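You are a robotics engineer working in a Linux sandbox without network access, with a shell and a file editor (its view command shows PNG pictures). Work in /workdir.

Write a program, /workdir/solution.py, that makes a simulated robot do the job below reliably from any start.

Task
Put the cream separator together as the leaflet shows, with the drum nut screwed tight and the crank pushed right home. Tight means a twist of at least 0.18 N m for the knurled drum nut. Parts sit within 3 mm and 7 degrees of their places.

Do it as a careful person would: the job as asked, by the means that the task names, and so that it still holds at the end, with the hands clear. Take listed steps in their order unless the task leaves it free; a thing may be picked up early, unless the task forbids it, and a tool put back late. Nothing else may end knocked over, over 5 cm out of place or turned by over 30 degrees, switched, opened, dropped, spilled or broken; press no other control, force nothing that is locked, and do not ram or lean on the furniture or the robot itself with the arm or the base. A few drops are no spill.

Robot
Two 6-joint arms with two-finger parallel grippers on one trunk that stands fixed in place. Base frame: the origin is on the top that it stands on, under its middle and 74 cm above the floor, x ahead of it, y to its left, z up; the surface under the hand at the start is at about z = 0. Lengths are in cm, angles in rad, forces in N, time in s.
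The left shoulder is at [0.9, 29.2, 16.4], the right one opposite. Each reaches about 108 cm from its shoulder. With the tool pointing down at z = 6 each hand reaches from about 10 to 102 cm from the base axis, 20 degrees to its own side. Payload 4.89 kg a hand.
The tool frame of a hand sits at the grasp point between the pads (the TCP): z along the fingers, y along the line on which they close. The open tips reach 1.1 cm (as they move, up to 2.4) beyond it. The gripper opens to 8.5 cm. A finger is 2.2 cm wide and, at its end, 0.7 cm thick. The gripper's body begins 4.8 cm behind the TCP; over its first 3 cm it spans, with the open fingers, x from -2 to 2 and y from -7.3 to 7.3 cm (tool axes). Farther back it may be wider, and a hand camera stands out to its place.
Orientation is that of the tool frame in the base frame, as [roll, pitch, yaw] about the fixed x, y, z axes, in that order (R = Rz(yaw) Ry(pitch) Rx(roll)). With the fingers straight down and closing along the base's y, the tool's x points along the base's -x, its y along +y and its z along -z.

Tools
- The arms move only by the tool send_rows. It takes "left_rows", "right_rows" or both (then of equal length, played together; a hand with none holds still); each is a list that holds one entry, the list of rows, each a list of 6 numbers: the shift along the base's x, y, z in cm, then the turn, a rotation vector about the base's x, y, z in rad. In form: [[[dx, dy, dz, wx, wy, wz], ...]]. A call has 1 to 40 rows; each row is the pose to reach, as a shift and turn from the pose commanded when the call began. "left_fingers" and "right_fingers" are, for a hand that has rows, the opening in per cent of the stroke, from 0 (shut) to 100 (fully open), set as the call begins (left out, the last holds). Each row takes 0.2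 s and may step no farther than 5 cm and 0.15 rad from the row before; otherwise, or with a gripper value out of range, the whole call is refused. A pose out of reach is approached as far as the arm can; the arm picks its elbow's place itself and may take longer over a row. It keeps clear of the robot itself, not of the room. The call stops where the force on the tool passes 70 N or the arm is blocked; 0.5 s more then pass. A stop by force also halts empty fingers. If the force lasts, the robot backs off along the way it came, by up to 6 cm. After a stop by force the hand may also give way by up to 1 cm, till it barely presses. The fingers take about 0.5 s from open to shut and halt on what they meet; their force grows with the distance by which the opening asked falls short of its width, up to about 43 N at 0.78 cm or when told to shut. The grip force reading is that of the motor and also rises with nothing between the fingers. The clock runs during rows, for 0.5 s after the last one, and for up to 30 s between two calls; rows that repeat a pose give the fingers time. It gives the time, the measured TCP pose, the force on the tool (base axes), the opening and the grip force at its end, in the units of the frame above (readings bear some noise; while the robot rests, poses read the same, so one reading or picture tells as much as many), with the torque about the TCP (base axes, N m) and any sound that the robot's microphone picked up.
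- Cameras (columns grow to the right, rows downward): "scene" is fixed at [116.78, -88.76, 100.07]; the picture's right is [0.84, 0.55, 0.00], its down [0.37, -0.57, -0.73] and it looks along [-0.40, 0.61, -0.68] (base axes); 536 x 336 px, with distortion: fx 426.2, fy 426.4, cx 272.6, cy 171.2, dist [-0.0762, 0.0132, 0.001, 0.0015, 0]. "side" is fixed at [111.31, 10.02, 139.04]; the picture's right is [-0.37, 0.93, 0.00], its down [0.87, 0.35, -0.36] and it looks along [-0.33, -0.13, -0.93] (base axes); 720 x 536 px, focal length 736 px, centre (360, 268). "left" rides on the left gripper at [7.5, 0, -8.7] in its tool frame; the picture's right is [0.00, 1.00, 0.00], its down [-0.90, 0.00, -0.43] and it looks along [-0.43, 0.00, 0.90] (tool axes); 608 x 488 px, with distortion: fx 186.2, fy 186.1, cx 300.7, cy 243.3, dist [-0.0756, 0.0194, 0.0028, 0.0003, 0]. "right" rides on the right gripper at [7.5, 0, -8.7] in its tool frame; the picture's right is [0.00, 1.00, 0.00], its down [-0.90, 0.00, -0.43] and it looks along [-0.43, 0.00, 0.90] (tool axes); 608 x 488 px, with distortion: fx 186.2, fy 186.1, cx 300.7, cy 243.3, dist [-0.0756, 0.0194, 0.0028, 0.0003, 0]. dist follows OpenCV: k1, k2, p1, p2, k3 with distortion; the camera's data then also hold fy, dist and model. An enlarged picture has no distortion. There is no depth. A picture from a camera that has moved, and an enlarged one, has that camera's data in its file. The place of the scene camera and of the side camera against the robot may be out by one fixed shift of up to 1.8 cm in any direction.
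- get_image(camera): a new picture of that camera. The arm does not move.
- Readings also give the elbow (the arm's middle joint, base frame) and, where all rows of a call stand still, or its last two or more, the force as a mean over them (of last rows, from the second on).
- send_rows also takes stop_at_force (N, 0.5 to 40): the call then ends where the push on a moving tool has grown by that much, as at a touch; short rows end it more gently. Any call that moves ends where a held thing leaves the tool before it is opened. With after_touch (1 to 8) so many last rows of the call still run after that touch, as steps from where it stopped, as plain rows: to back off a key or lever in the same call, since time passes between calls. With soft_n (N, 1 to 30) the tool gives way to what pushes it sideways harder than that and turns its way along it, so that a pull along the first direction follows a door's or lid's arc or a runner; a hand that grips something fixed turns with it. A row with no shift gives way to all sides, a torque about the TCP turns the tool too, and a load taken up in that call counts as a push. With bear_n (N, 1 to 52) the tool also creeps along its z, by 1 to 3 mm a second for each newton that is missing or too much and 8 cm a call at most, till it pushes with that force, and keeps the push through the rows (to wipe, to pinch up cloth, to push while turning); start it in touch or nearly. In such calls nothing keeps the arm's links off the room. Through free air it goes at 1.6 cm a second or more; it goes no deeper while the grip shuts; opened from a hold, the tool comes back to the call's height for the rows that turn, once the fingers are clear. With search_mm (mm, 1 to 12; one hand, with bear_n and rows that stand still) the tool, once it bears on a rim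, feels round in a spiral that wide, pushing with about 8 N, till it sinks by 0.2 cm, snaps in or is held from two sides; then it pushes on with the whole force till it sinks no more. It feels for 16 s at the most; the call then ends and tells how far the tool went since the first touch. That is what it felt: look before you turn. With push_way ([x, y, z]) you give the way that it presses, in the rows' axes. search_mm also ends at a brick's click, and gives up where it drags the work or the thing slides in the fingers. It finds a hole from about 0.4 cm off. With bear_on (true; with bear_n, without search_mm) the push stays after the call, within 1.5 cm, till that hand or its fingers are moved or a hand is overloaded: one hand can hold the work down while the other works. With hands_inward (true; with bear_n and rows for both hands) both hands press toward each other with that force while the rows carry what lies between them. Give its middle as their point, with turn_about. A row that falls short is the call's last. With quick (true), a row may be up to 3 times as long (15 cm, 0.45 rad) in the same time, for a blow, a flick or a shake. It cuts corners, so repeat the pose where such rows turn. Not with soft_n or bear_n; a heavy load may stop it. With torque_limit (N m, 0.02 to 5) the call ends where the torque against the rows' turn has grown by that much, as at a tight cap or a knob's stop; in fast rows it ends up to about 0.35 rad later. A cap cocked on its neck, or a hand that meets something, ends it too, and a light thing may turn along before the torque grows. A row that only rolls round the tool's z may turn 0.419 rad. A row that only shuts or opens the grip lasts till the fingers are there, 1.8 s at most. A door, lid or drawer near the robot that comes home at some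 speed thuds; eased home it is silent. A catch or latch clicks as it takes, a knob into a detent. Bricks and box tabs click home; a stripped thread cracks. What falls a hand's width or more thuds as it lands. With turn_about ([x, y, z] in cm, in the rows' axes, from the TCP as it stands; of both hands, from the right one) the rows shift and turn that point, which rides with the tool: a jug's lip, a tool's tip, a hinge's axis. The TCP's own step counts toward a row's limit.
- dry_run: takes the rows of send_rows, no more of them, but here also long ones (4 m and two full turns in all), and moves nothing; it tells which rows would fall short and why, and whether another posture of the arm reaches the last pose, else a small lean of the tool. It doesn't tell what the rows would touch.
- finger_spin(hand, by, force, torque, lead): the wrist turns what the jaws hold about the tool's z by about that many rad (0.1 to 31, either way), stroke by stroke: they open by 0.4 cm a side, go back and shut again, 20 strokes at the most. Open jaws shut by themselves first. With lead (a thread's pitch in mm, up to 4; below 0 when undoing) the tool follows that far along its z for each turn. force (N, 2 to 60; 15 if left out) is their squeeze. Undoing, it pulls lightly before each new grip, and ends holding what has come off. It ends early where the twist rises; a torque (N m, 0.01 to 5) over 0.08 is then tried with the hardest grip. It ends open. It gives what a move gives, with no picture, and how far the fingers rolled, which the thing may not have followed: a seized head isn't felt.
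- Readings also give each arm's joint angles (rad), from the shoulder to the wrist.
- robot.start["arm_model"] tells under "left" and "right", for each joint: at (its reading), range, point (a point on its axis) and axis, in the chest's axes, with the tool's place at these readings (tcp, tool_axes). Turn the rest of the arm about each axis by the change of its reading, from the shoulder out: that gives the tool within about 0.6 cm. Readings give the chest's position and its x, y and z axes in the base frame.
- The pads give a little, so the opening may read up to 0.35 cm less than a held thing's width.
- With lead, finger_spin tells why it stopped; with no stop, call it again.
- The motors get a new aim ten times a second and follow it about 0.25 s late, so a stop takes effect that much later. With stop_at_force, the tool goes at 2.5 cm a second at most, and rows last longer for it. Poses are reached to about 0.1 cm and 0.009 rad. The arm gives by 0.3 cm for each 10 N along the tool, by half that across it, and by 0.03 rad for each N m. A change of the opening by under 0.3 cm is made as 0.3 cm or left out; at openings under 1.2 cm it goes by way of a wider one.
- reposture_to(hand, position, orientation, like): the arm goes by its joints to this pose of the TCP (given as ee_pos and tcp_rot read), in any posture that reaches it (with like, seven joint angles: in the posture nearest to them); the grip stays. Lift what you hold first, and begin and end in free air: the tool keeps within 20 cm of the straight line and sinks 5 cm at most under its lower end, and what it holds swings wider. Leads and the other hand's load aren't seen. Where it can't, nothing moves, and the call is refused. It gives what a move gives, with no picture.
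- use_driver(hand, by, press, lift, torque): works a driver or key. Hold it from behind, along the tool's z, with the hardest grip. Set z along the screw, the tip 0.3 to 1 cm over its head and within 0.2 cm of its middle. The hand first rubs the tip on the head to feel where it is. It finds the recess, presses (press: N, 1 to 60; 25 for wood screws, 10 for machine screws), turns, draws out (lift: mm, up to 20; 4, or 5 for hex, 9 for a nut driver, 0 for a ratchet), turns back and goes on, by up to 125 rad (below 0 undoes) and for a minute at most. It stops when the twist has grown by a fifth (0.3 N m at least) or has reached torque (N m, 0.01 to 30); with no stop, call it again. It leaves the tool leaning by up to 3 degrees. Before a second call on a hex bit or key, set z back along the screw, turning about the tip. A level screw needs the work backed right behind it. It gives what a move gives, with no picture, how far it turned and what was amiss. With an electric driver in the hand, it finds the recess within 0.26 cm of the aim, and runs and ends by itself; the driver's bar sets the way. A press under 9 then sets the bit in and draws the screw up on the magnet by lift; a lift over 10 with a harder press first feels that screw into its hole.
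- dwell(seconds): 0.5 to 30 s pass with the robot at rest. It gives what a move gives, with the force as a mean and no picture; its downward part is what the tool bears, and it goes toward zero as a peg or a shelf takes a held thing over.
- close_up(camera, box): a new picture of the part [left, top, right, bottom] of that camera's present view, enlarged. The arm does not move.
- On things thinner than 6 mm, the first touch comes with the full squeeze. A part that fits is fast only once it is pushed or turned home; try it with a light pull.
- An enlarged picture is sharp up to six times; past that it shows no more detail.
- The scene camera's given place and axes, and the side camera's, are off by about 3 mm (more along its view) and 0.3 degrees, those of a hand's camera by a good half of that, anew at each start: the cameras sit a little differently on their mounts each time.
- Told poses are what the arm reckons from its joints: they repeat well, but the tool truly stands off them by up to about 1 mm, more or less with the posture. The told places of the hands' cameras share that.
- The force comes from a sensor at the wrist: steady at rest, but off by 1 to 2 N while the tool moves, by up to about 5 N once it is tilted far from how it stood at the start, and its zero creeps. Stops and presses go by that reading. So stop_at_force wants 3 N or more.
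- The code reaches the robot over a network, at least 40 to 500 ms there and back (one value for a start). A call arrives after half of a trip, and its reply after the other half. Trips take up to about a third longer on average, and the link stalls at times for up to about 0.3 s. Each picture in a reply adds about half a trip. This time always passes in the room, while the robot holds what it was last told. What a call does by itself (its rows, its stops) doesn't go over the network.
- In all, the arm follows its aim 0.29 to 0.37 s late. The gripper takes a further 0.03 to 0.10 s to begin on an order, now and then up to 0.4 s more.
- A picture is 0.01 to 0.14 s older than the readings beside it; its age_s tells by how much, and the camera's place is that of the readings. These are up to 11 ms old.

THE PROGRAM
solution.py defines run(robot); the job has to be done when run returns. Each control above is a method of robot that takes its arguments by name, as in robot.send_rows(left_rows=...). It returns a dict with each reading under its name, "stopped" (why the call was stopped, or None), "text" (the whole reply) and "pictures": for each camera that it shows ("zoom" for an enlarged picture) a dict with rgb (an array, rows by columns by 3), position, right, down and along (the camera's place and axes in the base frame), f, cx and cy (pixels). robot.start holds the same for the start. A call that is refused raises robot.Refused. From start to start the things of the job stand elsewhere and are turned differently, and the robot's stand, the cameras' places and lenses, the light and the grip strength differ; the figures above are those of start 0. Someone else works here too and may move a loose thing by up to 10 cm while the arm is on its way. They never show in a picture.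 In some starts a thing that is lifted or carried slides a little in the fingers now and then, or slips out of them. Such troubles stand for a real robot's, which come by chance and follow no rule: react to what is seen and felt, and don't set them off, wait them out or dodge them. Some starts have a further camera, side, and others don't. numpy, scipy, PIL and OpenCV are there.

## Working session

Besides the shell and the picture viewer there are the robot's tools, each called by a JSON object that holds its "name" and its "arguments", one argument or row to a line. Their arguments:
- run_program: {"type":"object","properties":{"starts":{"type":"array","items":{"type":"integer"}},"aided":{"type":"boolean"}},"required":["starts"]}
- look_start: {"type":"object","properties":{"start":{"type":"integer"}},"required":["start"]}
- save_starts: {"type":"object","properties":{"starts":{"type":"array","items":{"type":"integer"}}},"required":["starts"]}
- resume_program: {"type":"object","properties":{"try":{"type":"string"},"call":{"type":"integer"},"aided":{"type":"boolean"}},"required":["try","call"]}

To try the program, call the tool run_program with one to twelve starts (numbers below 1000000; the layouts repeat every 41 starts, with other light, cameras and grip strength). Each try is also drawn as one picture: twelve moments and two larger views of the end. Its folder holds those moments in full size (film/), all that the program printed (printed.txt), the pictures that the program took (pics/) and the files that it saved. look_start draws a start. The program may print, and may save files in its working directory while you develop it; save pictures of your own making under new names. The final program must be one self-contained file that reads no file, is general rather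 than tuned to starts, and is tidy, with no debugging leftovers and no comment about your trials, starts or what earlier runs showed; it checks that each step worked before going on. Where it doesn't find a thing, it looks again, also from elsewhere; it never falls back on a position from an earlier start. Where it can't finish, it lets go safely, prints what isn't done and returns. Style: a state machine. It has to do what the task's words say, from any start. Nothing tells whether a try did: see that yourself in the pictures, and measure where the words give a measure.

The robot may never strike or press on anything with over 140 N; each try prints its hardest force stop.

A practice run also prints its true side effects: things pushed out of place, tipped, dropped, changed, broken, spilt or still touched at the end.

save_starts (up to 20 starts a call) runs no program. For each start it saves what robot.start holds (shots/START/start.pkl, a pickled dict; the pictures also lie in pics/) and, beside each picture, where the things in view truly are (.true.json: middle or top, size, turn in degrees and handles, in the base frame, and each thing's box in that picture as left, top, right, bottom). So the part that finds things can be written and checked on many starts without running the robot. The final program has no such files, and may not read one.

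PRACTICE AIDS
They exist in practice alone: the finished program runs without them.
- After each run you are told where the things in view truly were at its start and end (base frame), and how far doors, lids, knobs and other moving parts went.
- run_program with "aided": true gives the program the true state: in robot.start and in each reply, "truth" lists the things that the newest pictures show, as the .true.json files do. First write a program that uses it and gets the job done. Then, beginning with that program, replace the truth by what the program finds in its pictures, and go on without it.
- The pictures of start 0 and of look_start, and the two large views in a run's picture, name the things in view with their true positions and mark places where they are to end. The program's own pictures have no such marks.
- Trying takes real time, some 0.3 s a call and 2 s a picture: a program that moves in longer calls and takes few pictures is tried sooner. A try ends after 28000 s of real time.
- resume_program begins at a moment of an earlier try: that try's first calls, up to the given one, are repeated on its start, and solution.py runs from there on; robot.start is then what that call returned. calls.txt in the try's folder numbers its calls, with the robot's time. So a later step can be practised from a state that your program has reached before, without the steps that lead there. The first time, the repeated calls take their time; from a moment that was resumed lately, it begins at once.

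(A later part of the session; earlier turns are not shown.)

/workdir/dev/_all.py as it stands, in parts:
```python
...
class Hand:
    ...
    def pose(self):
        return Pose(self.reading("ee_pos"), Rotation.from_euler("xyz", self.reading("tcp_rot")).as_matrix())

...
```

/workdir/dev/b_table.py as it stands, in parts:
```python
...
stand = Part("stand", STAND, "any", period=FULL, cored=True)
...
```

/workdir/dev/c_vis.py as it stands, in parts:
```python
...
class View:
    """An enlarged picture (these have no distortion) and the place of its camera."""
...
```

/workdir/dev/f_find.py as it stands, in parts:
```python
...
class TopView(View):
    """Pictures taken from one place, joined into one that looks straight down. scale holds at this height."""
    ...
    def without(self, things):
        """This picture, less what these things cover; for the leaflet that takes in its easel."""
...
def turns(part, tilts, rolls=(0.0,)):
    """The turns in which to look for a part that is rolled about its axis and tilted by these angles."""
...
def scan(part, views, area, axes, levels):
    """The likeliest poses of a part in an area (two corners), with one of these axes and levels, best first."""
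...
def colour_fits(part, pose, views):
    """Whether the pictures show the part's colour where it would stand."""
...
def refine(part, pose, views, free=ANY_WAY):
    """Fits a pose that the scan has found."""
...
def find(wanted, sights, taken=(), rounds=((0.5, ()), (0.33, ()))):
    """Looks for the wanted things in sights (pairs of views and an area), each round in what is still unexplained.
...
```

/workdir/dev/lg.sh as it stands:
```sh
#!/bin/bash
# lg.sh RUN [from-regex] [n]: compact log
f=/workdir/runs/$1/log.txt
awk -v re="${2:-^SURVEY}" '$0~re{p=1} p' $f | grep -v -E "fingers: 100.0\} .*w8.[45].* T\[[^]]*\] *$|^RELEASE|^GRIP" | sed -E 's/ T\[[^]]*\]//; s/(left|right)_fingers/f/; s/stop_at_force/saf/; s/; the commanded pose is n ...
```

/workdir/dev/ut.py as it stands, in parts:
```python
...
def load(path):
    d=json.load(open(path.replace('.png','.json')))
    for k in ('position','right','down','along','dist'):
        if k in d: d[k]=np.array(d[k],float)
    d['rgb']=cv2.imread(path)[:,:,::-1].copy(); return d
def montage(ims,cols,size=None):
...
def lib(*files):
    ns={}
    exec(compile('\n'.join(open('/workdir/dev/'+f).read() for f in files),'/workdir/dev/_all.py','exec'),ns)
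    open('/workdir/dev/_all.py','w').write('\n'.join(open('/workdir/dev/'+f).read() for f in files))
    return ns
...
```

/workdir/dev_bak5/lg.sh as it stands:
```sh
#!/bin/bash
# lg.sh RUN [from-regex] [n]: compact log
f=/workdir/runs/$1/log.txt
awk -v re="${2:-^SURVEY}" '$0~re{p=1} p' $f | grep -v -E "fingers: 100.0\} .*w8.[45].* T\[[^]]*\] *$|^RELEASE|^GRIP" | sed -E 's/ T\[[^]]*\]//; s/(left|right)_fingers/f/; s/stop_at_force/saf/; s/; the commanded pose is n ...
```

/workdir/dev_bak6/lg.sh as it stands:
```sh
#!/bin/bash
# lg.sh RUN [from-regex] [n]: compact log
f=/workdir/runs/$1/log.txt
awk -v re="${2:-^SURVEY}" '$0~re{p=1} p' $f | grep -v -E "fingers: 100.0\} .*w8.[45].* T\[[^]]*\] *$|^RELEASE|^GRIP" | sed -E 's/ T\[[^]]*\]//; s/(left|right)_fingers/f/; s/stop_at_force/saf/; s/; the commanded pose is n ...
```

View /workdir/runs/042_start58/film.png

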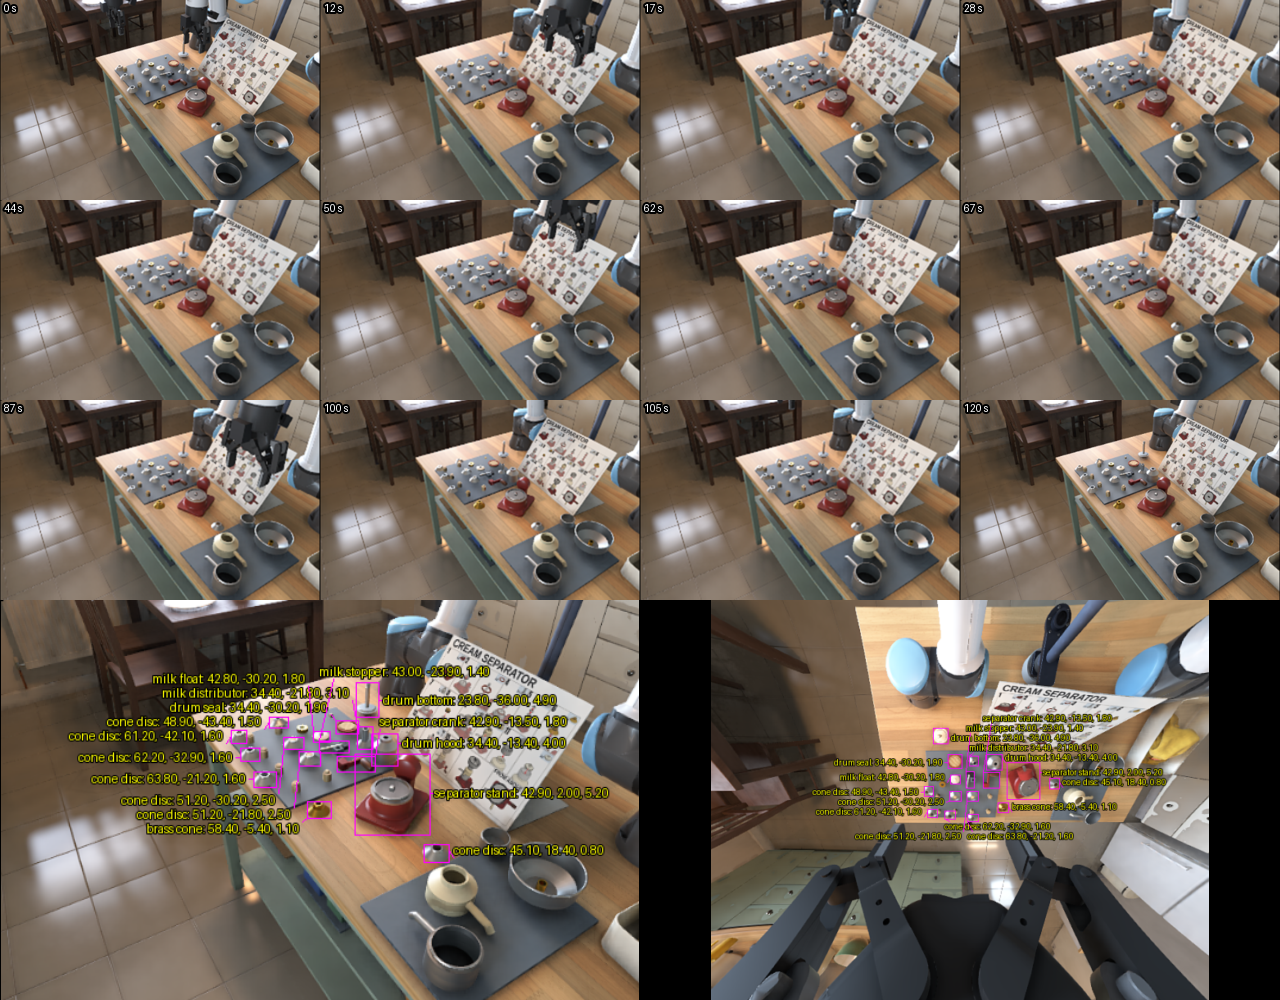

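```bash
cd /workdir/dev; cat f_find.py
```

```text
# ----------------------------------------------------------------- finding

CELL = 0.28  # the step of the search over the bench
BINS = 12  # edge directions told apart
LEVELS = (0.0, 0.8, 1.7)  # of the bench, the tray and the pegs' shoulders
FLAT = (tray, mat, pedestal)  # what parts lie on at the start
AROUND = np.array([[-1, -1], [1, 1]])  # the corners of a square
ANY_WAY = (0.4, 0.4, 0.4, 0.15, 0.15, 0.15)  # how far the pose of a loose thing is in doubt


class TopView(View):
    """Pictures taken from one place, joined into one that looks straight down. scale holds at this height."""

    def __init__(self, views, height=0.0, area=None, scale=14.0):
        eye = views[0].eye
        if area is None:
            area = np.vstack([view.on_plane(view.size * [[0, 0], [0, 1], [1, 0], [1, 1]], height)[:, :2] for view in views])
        low, high = np.maximum(area.min(axis=0), eye[:2] - 42), np.minimum(area.max(axis=0), eye[:2] + 42)
        size = tuple((np.maximum(high - low, 2)[::-1] * scale).astype(int).tolist())
        total, weights = np.zeros(size[::-1] + (3,), np.float32), np.zeros(size[::-1], np.float32)
        for view in views:
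            lens = np.array([[view.f, 0, view.centre[0]], [0, view.f, view.centre[1]], [0, 0, 1]])
            warp = lens @ view.camera.R.T @ np.c_[Y / scale, X / scale, np.r_[low, height] - view.eye]
            inner = cv2.distanceTransform(np.pad(view.known[1:-1, 1:-1], 1).astype(np.uint8), cv2.DIST_C, 3)
            weight = cv2.warpPerspective(np.minimum(inner, 30) ** 2, warp, size, flags=cv2.WARP_INVERSE_MAP | cv2.INTER_LINEAR)
            blur = 0.35 * view.scale(np.r_[(low + high) / 2, height]) / scale - 0.5
            total += weight[..., None] * cv2.warpPerspective(
                cv2.GaussianBlur(view.rgb, (0, 0), max(blur, 0.01)), warp, size,
                flags=cv2.WARP_INVERSE_MAP | cv2.INTER_CUBIC, borderMode=cv2.BORDER_REPLICATE)
            weights += weight
        rgb = (total / np.maximum(weights, 1e-6)[..., None]).astype(np.uint8)
        cx, cy = (eye[:2] - low)[::-1] * scale + PIXEL_MIDDLE
        super().__init__(dict(rgb=rgb, position=eye, right=Y, along=-Z, f=scale * (eye[2] - height), cx=cx, cy=cy),
                         known=weights > 9)
        self.blinds = views[0].blinds

    def evidence(self):
        """For each direction, how clear the nearest edge is (0 to 254); 255 where the picture shows nothing."""
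        gx, gy = (cv2.Sobel(self.tone, cv2.CV_32F, *order, scale=1 / 8) for order in ((1, 0), (0, 1)))
        stretch, shear = (gx * gx - gy * gy).sum(2), 2 * (gx * gy).sum(2)
        del gx, gy
        angle, size = 0.5 * np.arctan2(shear, stretch), np.sqrt(np.hypot(stretch, shear))
        rows, columns = np.indices(size.shape, np.float32)
        strength = np.maximum(size - 1.5 * self.grain, 0)
        for side in (-1, 1):
            strength *= size >= cv2.remap(size, columns + side * np.cos(angle), rows + side * np.sin(angle), cv2.INTER_LINEAR)
        clear = strength / (strength + 3 * self.grain)
        maps = np.empty((BINS, *size.shape), np.uint8)
        for k in range(BINS):
            aligned = clear * np.exp(-0.5 * (wrap(angle - k * np.pi / BINS, np.pi) / 0.22) ** 2)
            maps[k] = 254 * cv2.blur(cv2.dilate(aligned, np.ones((5, 5))), (3, 3))
        maps[:, cv2.erode(np.pad(self.known[1:-1, 1:-1], 1).astype(np.uint8), np.ones((9, 9))) == 0] = 255
        return maps

    def without(self, things):
        """This picture, less what these things cover; for the leaflet that takes in its easel."""
        rest, known = copy.copy(self), self.known.astype(np.uint8)
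        for thing in things:
            solids = [thing.pose(piece.place(piece.skin(1.0))) for piece in thing.shape.pieces]
            if thing.part is leaflet:
                solids = [np.vstack([solids[0] * [1, 1, top] + 1.5 * side * Y for top in (0, 1) for side in (-1, 1)])]
            for solid in solids:
                cv2.fillConvexPoly(known, cv2.convexHull(self.project(solid).astype(np.int32)), 0)
        rest.known = known > 0
        rest.__dict__.pop("evidence", None)
        return rest

    def unexplained(self, things):
        """This picture, less the edges of these things; what lies on them still shows."""
        rest = self.without([thing for thing in things if thing.part in (leaflet, tub)])
        marks = np.zeros(rest.evidence.shape, np.uint8)
        for thing in things:
            points, ways = thing.shape.edges(thing.pose, self.eye, 0.25)
            world, ways = thing.pose(points), ways @ thing.pose.R.T
            bins = self.bins(world, ways)
            for along in (-0.3, 0, 0.3):
                pixels = self.project(world + along * ways)
                inside = self.shows(pixels, 0)
                for other in (-1, 0, 1):
                    marks[((bins[inside] + other) % BINS, *pixels[inside].astype(int).T[::-1])] = 255
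        for evidence, mark in zip(rest.evidence, marks):
            evidence |= cv2.dilate(mark, np.ones((9, 9)))
        return rest

    def bins(self, points, ways):
        """The number of each edge's direction in the picture."""
        along = self.project(points + 0.01 * ways) - self.project(points)
        return np.round(np.arctan2(-along[:, 0], along[:, 1]) * BINS / np.pi).astype(int) % BINS

    def scores(self, shape, pose, xs, ys):
        """How well the shape's edges show with it shifted to each x and y; NaN where too much of it is out of view."""
        pose = Pose([xs.mean(), ys.mean(), pose.p[2]], pose.R)
        points, ways = shape.edges(pose, self.eye, max(shape.radius / 14, 0.3))
        keep = np.linspace(0, len(points) - 1, min(len(points), 160 if shape.radius > 15 else 90)).astype(int)
        world = pose(points[keep])
        bins = self.bins(world, ways[keep] @ pose.R.T)
        gain = self.f / (self.eye[2] - world[:, 2:])
        rows = self.centre[1] + gain * (world[:, :1] + xs - pose.p[0] - self.eye[0])
        columns = self.centre[0] + gain * (world[:, 1:2] + ys - pose.p[1] - self.eye[1])
        rows = np.clip(rows + 0.5, 0, self.size[1] - 1).astype(np.int32) + (bins[:, None] * self.size[1]).astype(np.int32)
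        columns = np.clip(columns + 0.5, 0, self.size[0] - 1).astype(np.int32)
        values = self.evidence.take((rows * np.int32(self.size[0]))[:, :, None] + columns[:, None, :])
        blind = (values == 255).sum(axis=0, dtype=np.int32)
        total, count = values.sum(axis=0, dtype=np.int32) - 255 * blind, len(keep) - blind
        return np.where(count > (0.3 if shape.radius > 15 else 0.55) * len(keep), total / 254 / (count + 0.1 * blind + 1e-9), np.nan)


def resting(shape, R, level=0.0):
    """The pose with these axes whose lowest point is at this level."""
    return Pose(Z * (level - (shape.hull @ R[2]).min()), R)


def turns(part, tilts, rolls=(0.0,)):
    """The turns in which to look for a part that is rolled about its axis and tilted by these angles."""
    found = []
    for tilt in tilts:
        lying = abs(np.sin(tilt)) > 0.1
        period = FULL if lying else 0 if part.core else part.period
        for R in [turn(X * tilt) @ turn(Z * roll) for roll in rolls[:None if lying else 1]]:
            reach = np.linalg.norm(((part.shape.hull - part.shape.middle) @ R.T)[:, :2], axis=1).max()
            count = int(np.clip(period * reach / 0.6, 1, 36))
            found += [turn(Z * period * k / count) @ R for k in range(count)]
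    return found


def any_turn(part):
    """Turns that take in every way in which a part may lie."""
    tilts = np.linspace(0, np.pi, 9)[:5 if part in REVERSIBLE else 9]
    return turns(part, tilts, np.arange(0, part.period - 0.01, np.pi / 4) if part.period and not part.core else (0.0,))


def scan(part, views, area, axes, levels):
    """The likeliest poses of a part in an area (two corners), with one of these axes and levels, best first."""
    shape, peaks = part.core or part.shape, []
    xs, ys = (np.arange(low, high, CELL) for low, high in zip(*area))
    tiles = [(i, j) for i in np.array_split(np.arange(len(xs)), len(xs) // 90 + 1)
             for j in np.array_split(np.arange(len(ys)), len(ys) // 90 + 1)]
    for R in axes:
        pose, maps = resting(shape, R, np.mean(levels)), []
        for view in views:
            maps.append(np.full((len(xs), len(ys)), np.nan, np.float32))
            for i, j in tiles:
                maps[-1][np.ix_(i, j)] = view.scores(shape, pose, xs[i], ys[j])
        middle = pose(shape.middle)
        for level in levels:
            shifted, rise = [], level - np.mean(levels)
            for view, scores in zip(views, maps):
                gain = rise / (view.eye[2] - middle[2] - rise)
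                shift = gain * (np.array([xs[0], ys[0]]) + middle[:2] - view.eye[:2]) / CELL
                warp = np.array([[1 + gain, 0, shift[1]], [0, 1 + gain, shift[0]]])
                shifted.append(cv2.warpAffine(scores, warp, scores.shape[::-1], borderValue=np.nan,
                                              flags=cv2.INTER_NEAREST | cv2.WARP_INVERSE_MAP))
            joint = np.nansum(shifted, axis=0) / (np.isfinite(shifted).sum(axis=0) + 0.15).astype(np.float32)
            i, j = np.nonzero((joint >= cv2.dilate(joint, np.ones((7, 7)))) & (joint > 0.15))
            for k in np.argsort(-joint[i, j])[:3 * part.count + 4]:
                peaks.append((joint[i[k], j[k]], pose.shifted([xs[i[k]], ys[j[k]], rise])))
    found = []
    for score, pose in sorted(peaks, key=lambda peak: -peak[0]):
        if all(np.linalg.norm((pose(shape.middle) - other(shape.middle))[:2]) > 1.2 or (pose.axis @ other.axis) < 0.8
               or (part.period and not part.core and abs(pose.R[:, 0] @ other.R[:, 0]) < 0.8) for other in found):
            found.append(pose)
            if len(found) >= 2 * part.count + 8:
                break
    return found


def colour_fits(part, pose, views):
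    """Whether the pictures show the part's colour where it would stand."""
    samples, usual = [], [view.rgb[::8, ::8].max(axis=2)[view.known[::8, ::8]] for view in views]
    for view in views:
        points = pose(part.shape.points[::max(len(part.shape.points) // 250, 1)])
        seen = ~part.shape.hides(pose, points + 0.05 * unit(view.eye - points), view.eye)
        pixels = view.project(points[seen] * 0.9 + 0.1 * pose(part.shape.middle))
        pixels = pixels[view.shows(pixels)]
        if len(pixels):
            samples.append(view.sample(view.rgb, pixels).reshape(-1, 3))
    if not samples:
        return False
    r, g, b = np.vstack(samples).T + 6.0
    red, yellow = np.median((r - g) / r), np.median((g - b) / g)
    plain, shade = red < 0.3 and yellow < 0.36, np.quantile(r, 0.3) / np.median(np.concatenate(usual))
    return {"plain": plain, "dark": plain and shade < 0.8, "brass": yellow > 0.4, "red": red > 0.3 and red > yellow,
            "any": True}[part.colour]


def stands_out(shape, pose, views):
    """How much less warm in colour (0 to 1) a fixture's outline is than the wooden bench beside it."""
    inner, outer, reach = [], [], np.ones((21, 21))
    for view in views:
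        mask = cv2.fillConvexPoly(np.zeros(view.known.shape, np.uint8), cv2.convexHull(view.project(pose(shape.hull)).astype(np.int32)), 1)
        for found, ring in ((inner, mask > cv2.erode(mask, reach)), (outer, mask < cv2.dilate(mask, reach))):
            r, _, b = view.rgb[ring & view.known].T + 6.0
            found += list((r - b) / (r + b))
    return float(np.clip((np.mean(outer) - np.mean(inner)) / 0.25, 0, 1)) if inner and outer else 0.0


def floor_under(points, things, margin):
    """The height of the bench, or of a tray or mat among things, under each point."""
    height = np.zeros(len(points))
    for thing in things:
        if thing.part in (tray, mat):
            slab, local = thing.shape.pieces[0], thing.pose.inv()(points)[:, :2]
            height[((local > slab.low[:2] - margin) & (local < slab.high[:2] + margin)).all(axis=1)] = slab.high[2]
    return height


class Thing:
    """One thing on the bench."""

    def __init__(self, part, pose, support=1.0):
        self.part, self.shape, self.pose, self.support = part, part.shape, pose, support

    @property
    def middle(self):
        return self.pose(self.shape.middle)

    @property
    def points(self):
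        return self.pose(self.shape.points)

    @property
    def bottom(self):
        return float(self.pose(self.shape.hull)[:, 2].min())

    @property
    def top(self):
        return float(self.pose(self.shape.hull)[:, 2].max())

    def sunk(self, known, margin):
        """How deep it would reach into what lies under it."""
        outline = self.pose(self.shape.hull)
        return float((floor_under(outline, known, -margin) - outline[:, 2]).max())

    def footprint(self):
        return set(map(tuple, np.floor(self.points[:, :2] / 0.7).astype(int).tolist()))


def best_turn(part, pose, views):
    """The pose turned about its axis to where the part's edges show best."""
    turned = [pose @ Pose(R=turn(Z * yaw)) for yaw in np.arange(0, part.period, 0.1)]
    return max(turned, key=lambda p: np.nansum([view.scores(part.shape, p, p.p[:1], p.p[1:2]) for view in views]))


def refine(part, pose, views, free=ANY_WAY):
    """Fits a pose that the scan has found."""
    if part.core:
        pose = best_turn(part, fit_shape(part.core, pose, views, (0.4, 0.4, 0.1, 0, 0, 0), blurs=(0.25, 0.12)).pose, views)
    if part in FIXTURES or part is stand:
        pose, free = Pose(pose.p * [1, 1, 0], pose.R), (0.4, 0.4, 0.03, 0, 0, 0.03)
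    fit = fit_shape(part.shape, pose, views, free, blurs=(0.3, 0.15, 0.07))
    return Thing(part, fit.pose, fit.support * (stands_out(part.shape, fit.pose, views) if part in FIXTURES else 1))


def candidates(wanted, views, area, taken, yaws):
    """What in an area may be one of the wanted things (one entry for each), as they are wont to lie."""
    found = []
    for part in dict.fromkeys(wanted):
        axes = [turn(Z * yaw) for yaw in np.radians(yaws)] if part in FIXTURES else turns(part, part.tilts)
        levels = LEVELS[:1 if part in FIXTURES or part is stand else 3 if part in (seal, disc, brass_cone) else 2]
        poses = [pose for pose in scan(part, views, area, axes, levels) if colour_fits(part, pose, views)]
        found += [refine(part, pose, views) for pose in poses[:2 * wanted.count(part) + 3 + len(yaws) // 8]]
    for holder in [thing.pose(HOLDER) for thing in taken if thing.part is tray and stopper in wanted]:
        if (area[0] < holder[:2]).all() and (holder[:2] < area[1]).all():
            pose = best_turn(stopper, Pose(holder), views)
            found.append(refine(stopper, pose, views, (0.2, 0.2, 0.02, 0.02, 0.02, 0.15)))
    return found


def best_of(things, wanted, taken, support):
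    """The best-supported of these things that are wanted and leave room for each other and for those taken."""
    wanted, chosen = list(wanted), []
    covered = [thing.footprint() for thing in taken if thing.part not in FIXTURES]
    for thing in sorted(things, key=lambda thing: -thing.support):
        ground = thing.footprint()
        if (thing.part in wanted and thing.support > support and -0.8 < thing.bottom < 4
                and all(len(ground & other) < 0.45 * min(len(ground), len(other)) for other in covered)):
            wanted.remove(thing.part)
            chosen.append(thing)
            covered += [] if thing.part in FIXTURES else [ground]
    return chosen


def find(wanted, sights, taken=(), rounds=((0.5, ()), (0.33, ()))):
    """Looks for the wanted things in sights (pairs of views and an area), each round in what is still unexplained.

    A round gives the support that a thing needs and, for fixtures, their headings.
    """
    wanted, found = list(wanted), []
    for support, yaws in rounds:
        known = [thing for thing in [*taken, *found] if thing.part not in FLAT]
        seen = [thing for views, area in sights if wanted
                for thing in candidates(wanted, [view.without(known) for view in views], area, taken, yaws)]
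        for thing in best_of(seen, wanted, known, support):
            wanted.remove(thing.part)
            found.append(thing)
    return found


def beside(thing, known):
    """The shapes and poses of the known things that may hide this one."""
    return [(other.shape, other.pose) for other in known if other is not thing and other.part is not leaflet
            and np.linalg.norm(other.middle - thing.middle) < other.shape.radius + thing.shape.radius + 4]


def settle(thing, views, known, blurs=None):
    """Fits a thing that may lie any way. Its support counts for less where the known things hide much of it."""
    views = [view for view in views if view.shows(view.project([thing.middle]), 0)[0]]
    task = thing.shape, thing.pose, views, ANY_WAY, beside(thing, known)
    fit = fit_shape(*task, blurs) if blurs else fit_anew(*task)
    whole = fit_shape(thing.shape, fit.pose, views, np.zeros(6), (), WIDE[-1:])
    thing.pose, thing.support = fit.pose, fit.support * min(1.3 * fit.count / max(whole.count, 1), 1)
    if thing.part in REVERSIBLE and thing.pose.tilt > np.pi / 2:
        thing.pose = thing.pose.turned(turn(thing.pose.R[:, 0] * np.pi), thing.middle)
    twin = any(other is not thing and np.linalg.norm(other.middle - thing.middle) < 0.4 for other in known if other.part not in FLAT)
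    if twin or thing.sunk(known, 1.0) > 0.6 or not colour_fits(thing.part, thing.pose, views):
        thing.support = 0.0
    return thing


def locate(part, sights, area, known):
    """Where in an area a part may be, lying any way up and perhaps on the known things; best first.

    Each of sights is a list of pictures taken from one place.
    """
    reach, frame = part.shape.radius, (2 * part.shape.radius + 3) * AROUND
    tops = [TopView(sight, 0.0, area + frame) for sight in sights]
    found = candidates([part], [top.without([thing for thing in known if thing.part not in FLAT]) for top in tops], area, known, ())
    under = np.vstack([np.c_[area, (0, 0)], *[thing.points for thing in known if thing.part not in (leaflet, tub)]])
    under = under[((under[:, :2] >= area[0]) & (under[:, :2] <= area[1])).all(axis=1)]
    for levels in np.arange(32).reshape(-1, 4) * 0.85:
        high = under[under[:, 2] >= levels[0], :2]
        if len(high):
            region = np.array([np.maximum(high.min(axis=0) - reach, area[0]), np.minimum(high.max(axis=0) + reach, area[1])])
            tops = [TopView(sight, levels.mean(), region + frame).unexplained(known) for sight in sights]
            for pose in [pose for pose in scan(part, tops, region, any_turn(part), levels) if colour_fits(part, pose, tops)][:8]:
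                if part.core:
                    pose = best_turn(part, fit_shape(part.core, pose, tops, ANY_WAY, blurs=(0.3, 0.15)).pose, tops)
                found.append(Thing(part, pose))
    found = [settle(thing, list(itertools.chain(*sights)), known, (0.3, 0.15, 0.07)) for thing in found]
    found.sort(key=lambda thing: -thing.support)
    return [thing for i, thing in enumerate(found) if not any(
        np.linalg.norm(thing.middle - other.middle) < 0.7 and thing.pose.axis @ other.pose.axis > 0.9 for other in found[:i])]
```

```bash
cd /workdir/dev; cat ut.py | head -42; cat e_hand.py; ls ../runs/042_start58/pics/*.png | wc -l; cat ../runs/042_start58/pics/009_zoom.json | head -c 600
```

```text
import json,glob,cv2,numpy as np,sys,os
def load(path):
    d=json.load(open(path.replace('.png','.json')))
    for k in ('position','right','down','along','dist'):
        if k in d: d[k]=np.array(d[k],float)
    d['rgb']=cv2.imread(path)[:,:,::-1].copy(); return d
def montage(ims,cols,size=None):
    if size: ims=[cv2.resize(i,size,interpolation=cv2.INTER_AREA) for i in ims]
    H=max(i.shape[0] for i in ims); W=max(i.shape[1] for i in ims)
    rows=(len(ims)+cols-1)//cols
    o=np.zeros((rows*H,cols*W,3),np.uint8)
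    for k,i in enumerate(ims):
        if i.ndim==2: i=cv2.cvtColor(i,cv2.COLOR_GRAY2BGR)
        o[k//cols*H:k//cols*H+i.shape[0],k%cols*W:k%cols*W+i.shape[1]]=i
    return o
if __name__=='__main__':
    out=sys.argv[1]; cols=int(sys.argv[2]); sc=float(sys.argv[3]); ims=[]
    for f in sys.argv[4:]:
        i=cv2.imread(f); i=cv2.resize(i,None,fx=sc,fy=sc,interpolation=cv2.INTER_AREA if sc<1 else cv2.INTER_CUBIC)
        cv2.putText(i,os.path.basename(f)[:-4],(3,14),0,0.45,(0,255,255),1); ims.append(i)
    cv2.imwrite(out,montage(ims,cols))
def ray(p,u,v):
    d=p['along']+p['right']*(u-p['cx'])/p['f']+p['down']*(v-p['cy'])/p['f']; return d/np.linalg.norm(d)
def tri(*a):
    A=np.zeros((3,3)); b=np.zeros(3)
    for p,u,v in a:
        d=ray(p,u,v); M=np.eye(3)-np.outer(d,d); A+=M; b+=M@p['position']
    return np.linalg.solve(A,b)
def onz(p,u,v,z):
    d=ray(p,u,v); return p['position']+d*(z-p['position'][2])/d[2]
def lib(*files):
    ns={}
    exec(compile('\n'.join(open('/workdir/dev/'+f).read() for f in files),'/workdir/dev/_all.py','exec'),ns)
    open('/workdir/dev/_all.py','w').write('\n'.join(open('/workdir/dev/'+f).read() for f in files))
    return ns
def overlay(view,items,others=(),up=1,col=(0,255,0),step=None):
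    im=cv2.resize(view.rgb[:,:,::-1],None,fx=up,fy=up,interpolation=cv2.INTER_CUBIC)
    for shape,pose in items:
        pts,_=shape.edges(pose,view.eye,step or max(6/view.scale(pose(shape.middle)),0.12),[o for o in others if o[0] is not shape])
        for u,v in view.project(pose(pts)):
            if abs(u)<5000 and abs(v)<5000: cv2.circle(im,(int(((u+.5)*up-.5)*16),int(((v+.5)*up-.5)*16)),16,col,-1,cv2.LINE_AA,4)
    return im


class Hand:
    """One arm with its gripper and camera."""

    def __init__(self, link, side):
        self.link, self.side = link, side
        start = link.robot.start
        self.arm = Arm(start, side)
        picture = start["pictures"][side]
        self.lens = float(picture["f"]), np.array([picture["cx"], picture["cy"]]), np.array(picture["rgb"].shape[1::-1])
        self.mount = self.pose.inv() @ View(picture).camera
        self.correction = Pose()  # of the camera's place on its mount
        self.held = None  # the thing in the fingers
        self.hold = Pose()  # its pose in the tool's frame
        self.slipped = False  # whether the robot has felt it leave the fingers

    def reading(self, name):
        return np.array(self.link.last[f"{self.side}_{name}"], float)

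    @property
    def pose(self):
        return Pose(self.reading("ee_pos"), Rotation.from_euler("xyz", self.reading("tcp_rot")).as_matrix())

    @property
    def joints(self):
        return self.reading("joint angles")[Arm.JOINTS]

    @property
    def opening(self):
        return float(self.reading("gripper_width"))

    @property
    def force(self):
        return self.reading("mean force" if f"{self.side}_mean force" in self.link.last else "contact_force")

    @property
    def camera(self):
        return self.pose @ self.mount @ self.correction

    @property
    def blinds(self):
        """What of this arm may hide things from a camera."""
        return [(gripper(self.opening), self.pose), (Balls(*self.arm.links(self.joints)), Pose())]

    @property
    def load(self):
        """The pose of the held thing."""
        return self.pose @ self.hold

    def play(self, poses, opening=None, **options):
        """Sends poses as rows. Gives why the hand stopped early, or None."""
        if opening is not None:
            options[f"{self.side}_fingers"] = float(np.clip(opening / 8.5 * 100, 0, 100))
        start = self.pose
        while poses:
            rows = []
            for pose in poses[:40]:
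                w = rotvec_of(pose.R @ start.R.T)
                if rows and np.linalg.norm(w) > 2.9:
                    break
                rows.append([float(v) for v in np.r_[pose.p - start.p, w]])
            stopped = self.link.call("send_rows", **{f"{self.side}_rows": [rows]}, **options)["stopped"]
            if stopped:
                self.slipped |= "left the tool" in stopped
                return stopped
            poses, start = poses[len(rows):], poses[len(rows) - 1]
        return None

    def move(self, *legs, step=4.0, opening=None, **options):
        """Goes through legs, each a pose or a list of poses, easing off at the end of each."""
        poses, here = [], self.pose
        for leg in legs:
            poses += eased([here] + (leg if isinstance(leg, list) else [leg]), step)
            here = poses[-1]
        return self.play(poses + [here], opening, **options)

    def creep(self, goal, way, marks=(), force=4.0):
        """Goes to goal against the direction way till the tool meets something; slowly at the end and at marks."""
        left = float((self.pose.p - goal.p) @ way)
        poses = eased([self.pose, goal.shifted(way * left)], 0.6)
        while left > 0:
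            slow = min(abs(left - mark) for mark in (0, *marks))
            left = max(left - np.clip(slow - 0.35, 0.1, 0.45), 0)
            poses.append(goal.shifted(way * left))
        return self.play(poses + [goal], stop_at_force=force)

    def bear(self, way, force, rows=5, **options):
        """Presses along way with this force."""
        return self.play([self.pose] * rows, bear_n=force, push_way=[float(v) for v in way], **options)

    def fingers(self, opening):
        return self.play([self.pose] * 3, opening)

    def look(self, points, margin=1.0):
        """An enlarged picture that takes in these points."""
        f, centre, size = self.lens
        q = self.camera.inv()(np.atleast_2d(points))
        depth = np.maximum(q[:, 2:], 3.0)
        pixels, pad = centre + f * q[:, :2] / depth, f * margin / depth
        low, high = np.clip((pixels - pad).min(axis=0), 0, size), np.clip((pixels + pad).max(axis=0), 0, size)
        half = size / 2 * np.clip(((high - low) / size).max(), 1 / 6, 1)
        middle = np.clip((low + high) / 2, half, size - half)
        box = [int(round(v)) for v in np.r_[middle - half, middle + half]]
        view = View(self.link.call("close_up", camera=self.side, box=box)["pictures"]["zoom"], self.correction)
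        view.blinds = self.blinds[:1]
        return view


class Onlooker:
    """The fixed scene camera. Its told place is off, so each picture is lined up on the machine."""

    def __init__(self, link):
        self.link, self.whole = link, View(link.robot.start["pictures"]["scene"])
        self.error = None  # by how much things seem shifted

    def look(self, point, machine, blinds, others=()):
        """A list of one enlarged picture round a point near the machine, or of none if it can't be lined up."""
        half = self.whole.size / 12
        middle = np.clip(self.whole.project(point + (0 if self.error is None else self.error)), half, self.whole.size - half)
        box = [int(round(v)) for v in np.r_[middle - half, middle + half]]
        view = View(self.link.call("close_up", camera="scene", box=box)["pictures"]["zoom"])
        told, steps = view.camera, np.arange(-2.8, 2.9, 0.4)

        def line_up(error, free, blurs):
            view.camera, view.blinds = told.shifted(-error), blinds
            fit = fit_shape(machine.shape, machine.pose, [view], np.r_[free, 0, 0, 0], others, blurs, told.R)
            return fit.support * (fit.count > 60), error + fit.pose.p - machine.pose.p

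        errors = [self.error]
        if self.error is None:
            errors = [told.R @ (a, b, 0) for a in steps for b in steps]
            errors = sorted(errors, key=lambda error: -line_up(error, (0, 0, 0), (0.15,))[0])[:6]
        support, error = max((line_up(error, (0.2, 0.2, 0.3), (0.15, 0.08, 0.04)) for error in errors), key=lambda fit: fit[0])
        if support < 0.25:
            return []
        view.camera, self.error = told.shifted(-error), error
        return [view]


def pointing_down(position, yaw=0.0):
    return Pose(position, turn(Z * yaw) @ DOWN)


def eased(path, step, turn_step=0.13):
    """Poses for rows along a path, with short rows at both ends."""
    lengths = [max(np.linalg.norm(b.p - a.p) / step, np.linalg.norm(rotvec_of(b.R @ a.R.T)) / turn_step, 1e-6)
               for a, b in zip(path, path[1:])]
    marks = np.r_[0, np.cumsum(lengths)]
    for count in range(1, 400):
        speeds = np.minimum(np.minimum(np.arange(count) + 1, count - np.arange(count)) * 0.34, 1)
        if speeds.sum() >= marks[-1]:
            break
    poses = []
    for mark in np.cumsum(speeds) / speeds.sum() * marks[-1]:
        i = min(np.searchsorted(marks, mark), len(lengths)) - 1
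        poses.append(path[i].toward(path[i + 1], (mark - marks[i]) / lengths[i]))
    return poses


class Link:
    """The connection to the robot; keeps the newest readings."""

    def __init__(self, robot):
        self.robot, self.last = robot, robot.start

    def call(self, control, **arguments):
        reply = getattr(self.robot, control)(**arguments)
        self.last = reply if "left_ee_pos" in reply else {**self.last, **reply}
        return reply
53
{"position": [49.44, 31.92, 50.76], "right": [0.0013, 1.0, -0.0007], "down": [0.9031, -0.0009, 0.4293], "along": [0.4293, -0.0013, -0.9031], "f": 710.7, "cx": 622.1, "cy": 399.8, "age_s": 0.029}
```

```bash
cd /workdir/dev; cat > t_st58.py <<'E'
from ut import *
import time
globals().update(lib('a_geom.py','b_parts.py','b_table.py','c_vis.py','f_find.py'))
run=sys.argv[1]
fs=sorted(glob.glob(f'/workdir/runs/{run}/pics/*_zoom.png')); V=[View(load(f)) for f in fs[:17]]
for v in V: v.blinds=[]
fx=find([leaflet],[([TopView(V[:1])],np.array([(18,-20),(48,30)]))],(),((0.25, np.arange(-7.5, 8, 1.5)), (0.2, np.arange(-40, 41, 2))))
print([(t.pose.p,t.pose.yaw,t.support) for t in fx])
mid=[TopView(V[5:9]),TopView(V[13:17])]
area=np.array([(30, -20), (75, 32)])
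for known in (fx,[]):
    vs=[v.without(known) for v in mid]
    poses=scan(stand,vs,area,turns(stand,stand.tilts),(0.0,))
    for p in poses[:5]:
        t=refine(stand,p,vs); print(np.round(p.p,1),round(np.degrees(p.yaw)),colour_fits(stand,p,vs),np.round(t.pose.p,1),round(np.degrees(t.pose.yaw)),round(t.support,2))
vs=[v.without(fx) for v in mid]
cv2.imwrite('/tmp/a.png',montage([(v.rgb*(0.4+0.6*v.known[...,None])).astype(np.uint8)[:,:,::-1] for v in vs],2,(640,640)))
E
python3 t_st58.py 042_start58
```

```text
[(array([2.66909985e+01, 9.17075004e-01, 7.40656599e-03]), -0.06875871692348808, 0.4777233607895366)]
[44.8  3.  -1.4] 0 True [44.9  3.  -0. ] -154 0.29
[50.4 28.2 -1.4] 0 True [50.3 27.8  0. ] 91 0.15
[ 34.8 -12.4  -1.4] 0 True [ 35.2 -12.2  -0. ] -153 0.09
[34.8 23.4 -1.4] 0 True [34.  23.4 -0. ] 103 0.07
[ 34.8 -14.1  -1.4] 0 True [ 35.1 -14.3  -0. ] 19 0.07
[44.8  3.  -1.4] 0 True [44.8  2.9 -0. ] -154 0.33
[50.4 28.2 -1.4] 0 True [50.3 27.8  0. ] 91 0.15
[ 34.8 -12.4  -1.4] 0 True [ 35.2 -12.2  -0. ] -153 0.1
[34.8 23.4 -1.4] 0 True [34.1 23.3 -0. ] 103 0.07
[ 34.8 -14.1  -1.4] 0 True [ 35.2 -14.4   0. ] -176 0.09
```

View /tmp/a.png

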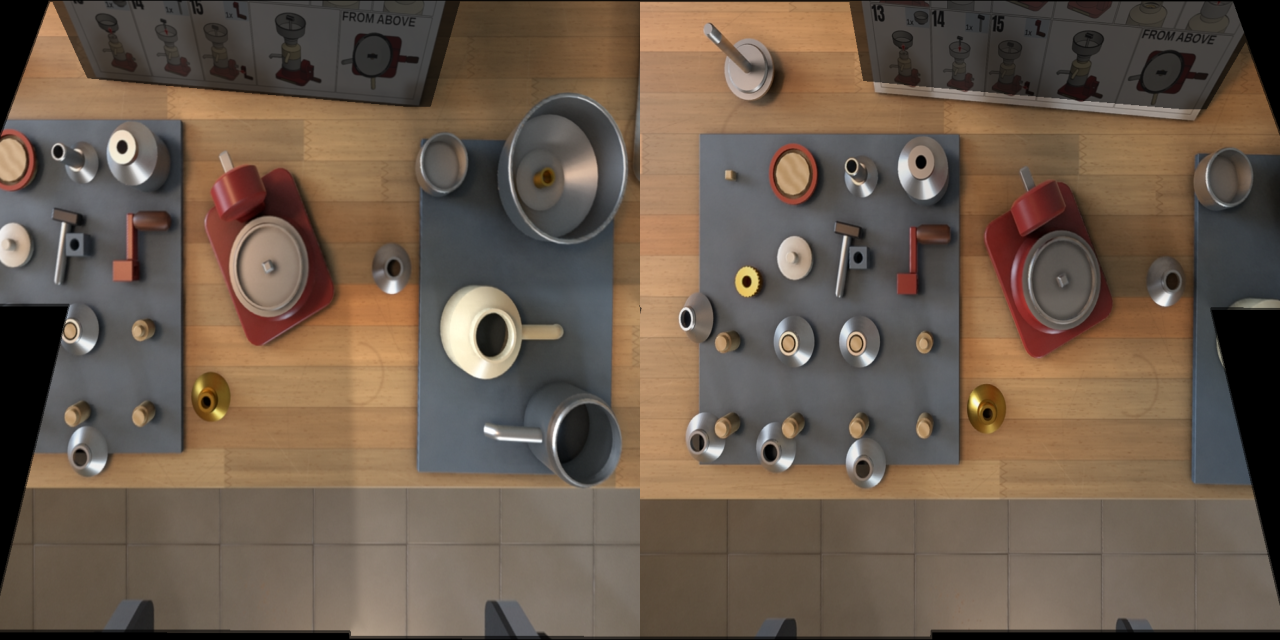

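```bash
cd /workdir/dev; W=210 ./lg.sh 042_start56 "^CHOOSE seal" 100; grep -n "def calibrate" -A22 c_vis.py
```

```text
CHOOSE seal right t=153 c65
 plan right cost 4.06 lean 45 [43.6,-37.98,5.06] j [-0.3,0.4,2.0,1.5,1.4,0.1] cpu 4.5
APPROACH seal right t=153 c65
 c66  {f: 15.29} -> [43.63,-38.03,8.21] w1.33 F[-0.8,-0.4,1.8]  
 fit seal s0.79 n106 d[0.15,-0.05,-0.07] -> [44.35,-35.12,1.7] y-1 t0.4 err [-0.05,0.08,0.0] t0 #10
 fit seal s0.78 n108 d[-0.0,-0.0,-0.0] -> [44.35,-35.12,1.7] y-1 t0.0 err [-0.05,0.08,-0.0] t0 #11
 plan right cost 4.24 lean 45 [43.74,-38.03,4.99] j [-0.3,0.4,2.0,1.5,1.4,0.1] cpu 3.3
TIP seal right t=164 c67
 c68  {f: 0.0} -> [42.09,-38.94,5.46] w0.00 F[0.0,-0.2,0.1]  
 c69  {saf: 4.0} -> [42.18,-39.0,4.09] w0.00 F[0.3,-0.2,0.1]  
 c70  {saf: 4.0} -> [42.46,-38.36,4.05] w0.00 F[-0.1,-0.1,-0.1]  
 c72  {f: 0.0} -> [46.5,-31.52,5.54] w0.00 F[-0.5,-0.1,-0.4]  
 c73  {saf: 4.0} -> [46.4,-31.46,4.54] w0.00 F[0.4,0.0,-0.2]  
 c74  {saf: 11.0} -> [46.47,-31.55,4.33] w0.00 F[0.0,-0.2,0.1]  
APPROACH seal right t=192 c75
 c76  {f: 15.29} -> [43.74,-38.01,8.95] w1.29 F[-0.5,-0.9,2.1]  
 fit seal s0.76 n122 d[0.18,-0.04,-0.04] -> [44.73,-34.81,1.66] y61 t2.9 err [-0.06,0.09,-0.04] t2 #12
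 fit seal s0.74 n98 d[-0.0,0.0,-0.01] -> [44.73,-34.82,1.69] y61 t0.0 err [-0.07,0.08,-0.01] t2 #13
 plan right cost 4.20 lean 45 [47.55,-33.89,4.98] j [0.3,0.3,2.2,2.3,2.3,-1.2] cpu 3.0
TIP seal right t=197 c77
 c78  {f: 0.0} -> [49.19,-34.85,5.5] w0.00 F[0.0,0.1,0.5]  
 c79  {saf: 4.0} -> [49.17,-34.88,4.11] w0.00 F[0.0,-0.3,-0.4]  
 c80  {saf: 4.0} -> [48.85,-34.71,4.14] w0.00 F[0.2,0.0,-0.2]  
 c82  {f: 0.0} -> [40.88,-34.78,5.53] w0.00 F[0.5,0.0,-0.7]  
 c83  {saf: 4.0} -> [40.84,-34.82,4.61] w0.00 F[0.5,-0.3,-0.1]  
 c84  {saf: 11.0} -> [40.83,-34.83,4.47] w0.00 F[0.7,-0.1,1.1]  
APPROACH seal right t=222 c85
 c86  {f: 15.29} -> [47.49,-33.87,8.91] w1.29 F[0.1,-0.4,-1.9]  
 fit seal s0.69 n95 d[-0.19,-0.01,0.01] -> [44.51,-34.82,1.71] y-180 t1.0 err [-0.19,0.08,0.11] t16 #14
 fit seal s0.76 n109 d[0.0,0.0,-0.01] -> [44.51,-34.82,1.69] y-180 t0.0 err [-0.19,0.08,0.09] t16 #15
 plan right cost 4.09 lean 45 [47.33,-35.75,4.99] j [-0.6,0.2,2.3,2.0,0.9,-2.3] cpu 2.9
TIP seal right t=226 c87
 c88  {f: 0.0} -> [48.98,-34.85,5.5] w0.00 F[0.5,0.0,-0.1]  
 c89  {saf: 4.0} -> [48.95,-34.8,4.1] w0.00 F[0.2,-0.1,-0.2]  
 c90  {saf: 4.0} -> [47.78,-34.82,4.1] w0.00 F[0.6,0.2,-0.6]  
 c92  {f: 0.0} -> [39.78,-34.82,5.52] w0.00 F[0.5,-0.2,0.1]  
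 c93  {saf: 4.0} -> [39.88,-34.79,4.59] w0.00 F[0.4,0.3,-0.2]  
 c94  {saf: 11.0} -> [39.51,-34.86,3.77] w0.00 F[0.3,0.3,0.3]  
APPROACH seal right t=254 c95
 c96  {f: 15.29} -> [47.34,-35.75,8.92] w1.29 F[-0.2,0.1,2.4]  
 fit seal s0.26 n181 d[0.28,-0.47,0.21] -> [43.91,-35.29,1.91] y179 t10.5 err [-0.77,-0.36,0.31] t16 #16
 fit seal s0.17 n193 d[0.03,-0.17,-0.0] -> [43.85,-35.14,1.7] y179 t0.0 err [-0.85,-0.24,0.1] t16 #17
 fit seal s0.71 n376 d[0.65,0.44,-0.22] -> [44.56,-34.85,1.69] y178 t15.9 err [-0.09,0.08,0.08] t16 #18
 plan right cost 4.91 lean 45 [42.53,-36.86,5.01] j [-0.5,0.2,2.2,1.7,1.2,-2.7] cpu 5.5
 c100  {f: 15.29} -> [42.58,-36.85,6.42] w1.29 F[-0.6,0.3,2.5]  
 c101  {saf: 4.0} -> [42.49,-36.91,5.02] w1.29 F[-0.6,-0.3,3.0]  
 c102  {f: 0.0} -> [42.49,-36.91,5.02] w0.00 F[-0.5,-0.3,3.0]  
 c103  {f: 15.29} -> [42.49,-36.91,5.02] w1.29 F[-0.5,-0.3,2.6]  
seal: the fingers missed it
DRAG seal right t=277 c104
 c105  {f: 0.0} -> [43.46,-31.94,6.96] w0.00 F[0.2,0.2,-0.2]  
 c106  {saf: 3.0} -> [43.45,-32.0,4.42] w0.00 F[0.0,0.2,-0.5]  
 c107  {bear_n: 4.0,soft_n: 8.0} -> [43.58,-28.03,3.67] w0.00 F[-0.8,-1.7,6.4]  
seal: there is no room to take it
HUNT seal right t=290 c108
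 recheck distributor gone 0.00; float gone 0.00
 locate L1 seal cpu4: [44.66,-33.91,1.47] y-1 t13.9 0.74 err [-0.1,0.0,-0.1] t16; [44.47,-34.01,1.7] y-91 t19.4 0.44 err [-0.4,-0.1,0.1] t16; [44.65,-34.15,1.56] y20 t19.0 0.37 err [-0.1,-0.3,-0.0] t16
 fit seal s0.74 n648 d[-0.02,-0.02,0.19] -> [44.65,-33.93,1.66] y-5 t16.3 err [-0.13,0.02,0.05] t16 #19
 fit seal s0.73 n668 d[0.0,0.0,0.0] -> [44.65,-33.93,1.66] y-5 t16.3 err [-0.13,0.02,0.05] t16 #20
 fit seal s0.74 n643 d[0.17,0.08,-0.04] -> [44.65,-33.93,1.66] y-74 t16.3 err [-0.13,0.02,0.05] t16 #21
 fit seal s0.73 n669 d[0.0,0.0,0.0] -> [44.65,-33.93,1.66] y-74 t16.3 err [-0.13,0.02,0.05] t16 #22
 fit seal s0.74 n645 d[-0.0,0.22,0.1] -> [44.65,-33.93,1.66] y43 t16.4 err [-0.13,0.02,0.05] t16 #23
 fit seal s0.73 n667 d[0.0,0.0,0.0] -> [44.65,-33.93,1.66] y43 t16.4 err [-0.13,0.02,0.05] t16 #24
 locate L2 distributor cpu7: [44.34,-24.67,0.58] y0 t2.8 0.45 err [-0.0,0.0,-0.2] t0; [50.36,-38.5,1.54] y-120 t12.3 0.31 err [5.6,-13.7,0.7] t0; [50.31,-38.62,0.93] y143 t14.7 0.29 err [6.4,-13.6,0.1] t0
 fit distributor s0.60 n777 d[-0.17,0.1,0.24] -> [44.17,-24.57,0.82] y3 t0.1 err [-0.12,0.03,0.02] t0 #25
 fit distributor s0.56 n949 d[0.0,0.0,0.0] -> [44.17,-24.57,0.82] y3 t0.1 err [-0.12,0.03,0.02] t0 #26
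 locate L3 float cpu7: [50.4,-38.49,0.67] y-1 t0.9 0.52 err [0.0,0.1,-0.1] t0; [43.29,-26.46,6.97] y-173 t129.2 0.17 err [-7.1,12.9,4.5] t0; [41.05,-21.74,6.53] y-85 t77.6 0.14 err [-10.3,16.8,4.9] t0
 fit float s0.62 n820 d[-0.03,-0.01,0.14] -> [50.37,-38.5,0.8] y-2 t0.1 err [-0.02,0.1,0.0] t0 #27
 fit float s0.57 n818 d[0.0,0.0,0.0] -> [50.37,-38.5,0.8] y-2 t0.1 err [-0.02,0.1,0.0] t0 #28
CHOOSE seal right t=367 c132
 plan right cost 5.93 lean 45 [44.44,-36.78,4.99] j [-0.3,0.4,1.9,1.5,1.5,0.1] cpu 3.2
APPROACH seal right t=367 c132
 c133  {f: 15.29} -> [44.45,-36.77,8.82] w1.37 F[-0.6,-0.7,1.9]  
 fit seal s0.69 n135 d[0.02,0.01,-0.04] -> [44.67,-33.92,1.62] y43 t16.1 err [-0.11,0.03,0.01] t16 #29
 fit seal s0.69 n281 d[-0.01,-0.02,0.08] -> [44.66,-33.94,1.7] y43 t16.5 err [-0.12,0.01,0.09] t16 #30
 plan right cost 5.75 lean 45 [44.55,-36.8,5.04] j [-0.3,0.4,1.9,1.5,1.5,0.1] cpu 3.3
 c137  {f: 15.29} -> [44.61,-36.79,6.43] w1.37 F[-0.6,-0.7,1.6]  
 c138  {saf: 4.0} -> [44.52,-36.86,5.08] w1.37 F[-0.9,-0.1,2.0]  
 c139  {f: 0.0} -> [44.52,-36.86,5.08] w0.00 F[-0.8,-0.3,2.0]  
 c140  {f: 15.29} -> [44.52,-36.86,5.07] w1.29 F[-0.8,-0.2,2.0]  
seal: the fingers missed it
CHOOSE seal right t=393 c141
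 plan right cost 7.21 lean 45 [44.55,-36.8,5.04] j [-0.3,0.4,1.9,1.5,1.5,0.1] cpu 2.9
APPROACH seal right t=393 c141
 c142  {f: 15.29} -> [44.62,-36.77,8.93] w1.29 F[-0.7,-0.6,1.7]  
 fit seal s0.26 n74 d[-0.21,-0.92,0.05] -> [44.45,-34.86,1.75] y46 t22.2 err [14.1,-20.91,1.43] t180 #31
 fit seal s0.37 n87 d[-0.51,0.04,-0.89] -> [43.94,-34.82,0.86] y48 t14.6 err [13.59,-20.93,0.55] t180 #32
TIP seal right t=402 c145
 c146  {f: 0.0} -> [48.39,-34.82,5.5] w0.00 F[-0.3,0.2,-0.3]  
 c147  {saf: 4.0} -> [48.37,-34.81,4.13] w0.00 F[0.4,-0.2,-0.2]  
 c148  {saf: 4.0} -> [47.88,-34.83,4.06] w0.00 F[0.5,0.5,-0.1]  
 c150  {f: 0.0} -> [39.92,-34.8,5.47] w0.00 F[0.2,0.2,-0.1]  
 c151  {saf: 4.0} -> [39.9,-34.82,4.57] w0.00 F[0.4,0.0,-0.5]  
 c152  {saf: 11.0} -> [39.72,-34.86,3.84] w0.00 F[0.4,0.0,0.0]  
APPROACH seal right t=429 c153
 c154  {f: 15.29} -> [46.74,-35.74,8.94] w1.29 F[-0.6,0.6,2.4]  
 fit seal s0.43 n31 d[-0.01,-0.89,0.02] -> [43.72,-35.71,1.72] y-179 t31.6 err [13.32,-21.8,1.39] t180 #33
 fit seal s0.24 n52 d[0.11,-0.36,-0.2] -> [43.84,-35.18,1.5] y-180 t14.7 err [13.49,-21.3,1.2] t180 #34
seal: it isn't where it was
 plan right cost 4.10 lean 45 [46.76,-35.75,4.99] j [-0.6,0.2,2.3,2.0,0.9,0.8] cpu 2.6
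165:def calibrate(shape, pose, views):
166-    """Finds how a hand's camera truly sits on its mount, from views of one thing that stands level."""
167-    free = np.array([0.5, 0.5, 0.03, 0, 0, 0.05, 0.2, 0.2, 0.3, 0.004, 0.004, 0.004])
168-    told, total, correction = [view.camera for view in views], np.zeros(12), Pose()
169-    for blur in np.repeat([0.25, 0.15, 0.08, 0.04, 0.025], 4):
170-        H, g = np.eye(12), -total
171-        for view in views:
172-            terms = edge_terms(shape, pose, view, blur, seen_edges(shape, pose, view, ()))
173-            if terms:
174-                world, normals, offset, weight, _ = terms
175-                slopes, R = pixel_slopes(view, world, normals), view.camera.R
176-                J = np.c_[slopes, np.cross(world - pose.p, slopes), -slopes @ R, -np.cross(world - view.eye, slopes) @ R]
177-                H, g = H + 0.02 * ((J * free).T * weight) @ (J * free), g + 0.02 * (J * free).T @ (weight * offset)
178-        step = np.linalg.solve(H, g)
179-        total, step = total + step, step * free
180-        pose, correction = pose.shifted(step[:3]).turned(turn(step[3:6])), correction @ Pose(step[6:9], turn(step[9:]))
181-        for view, camera in zip(views, told):
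182-            view.camera = camera @ correction
183-    return pose, correction
184-
```

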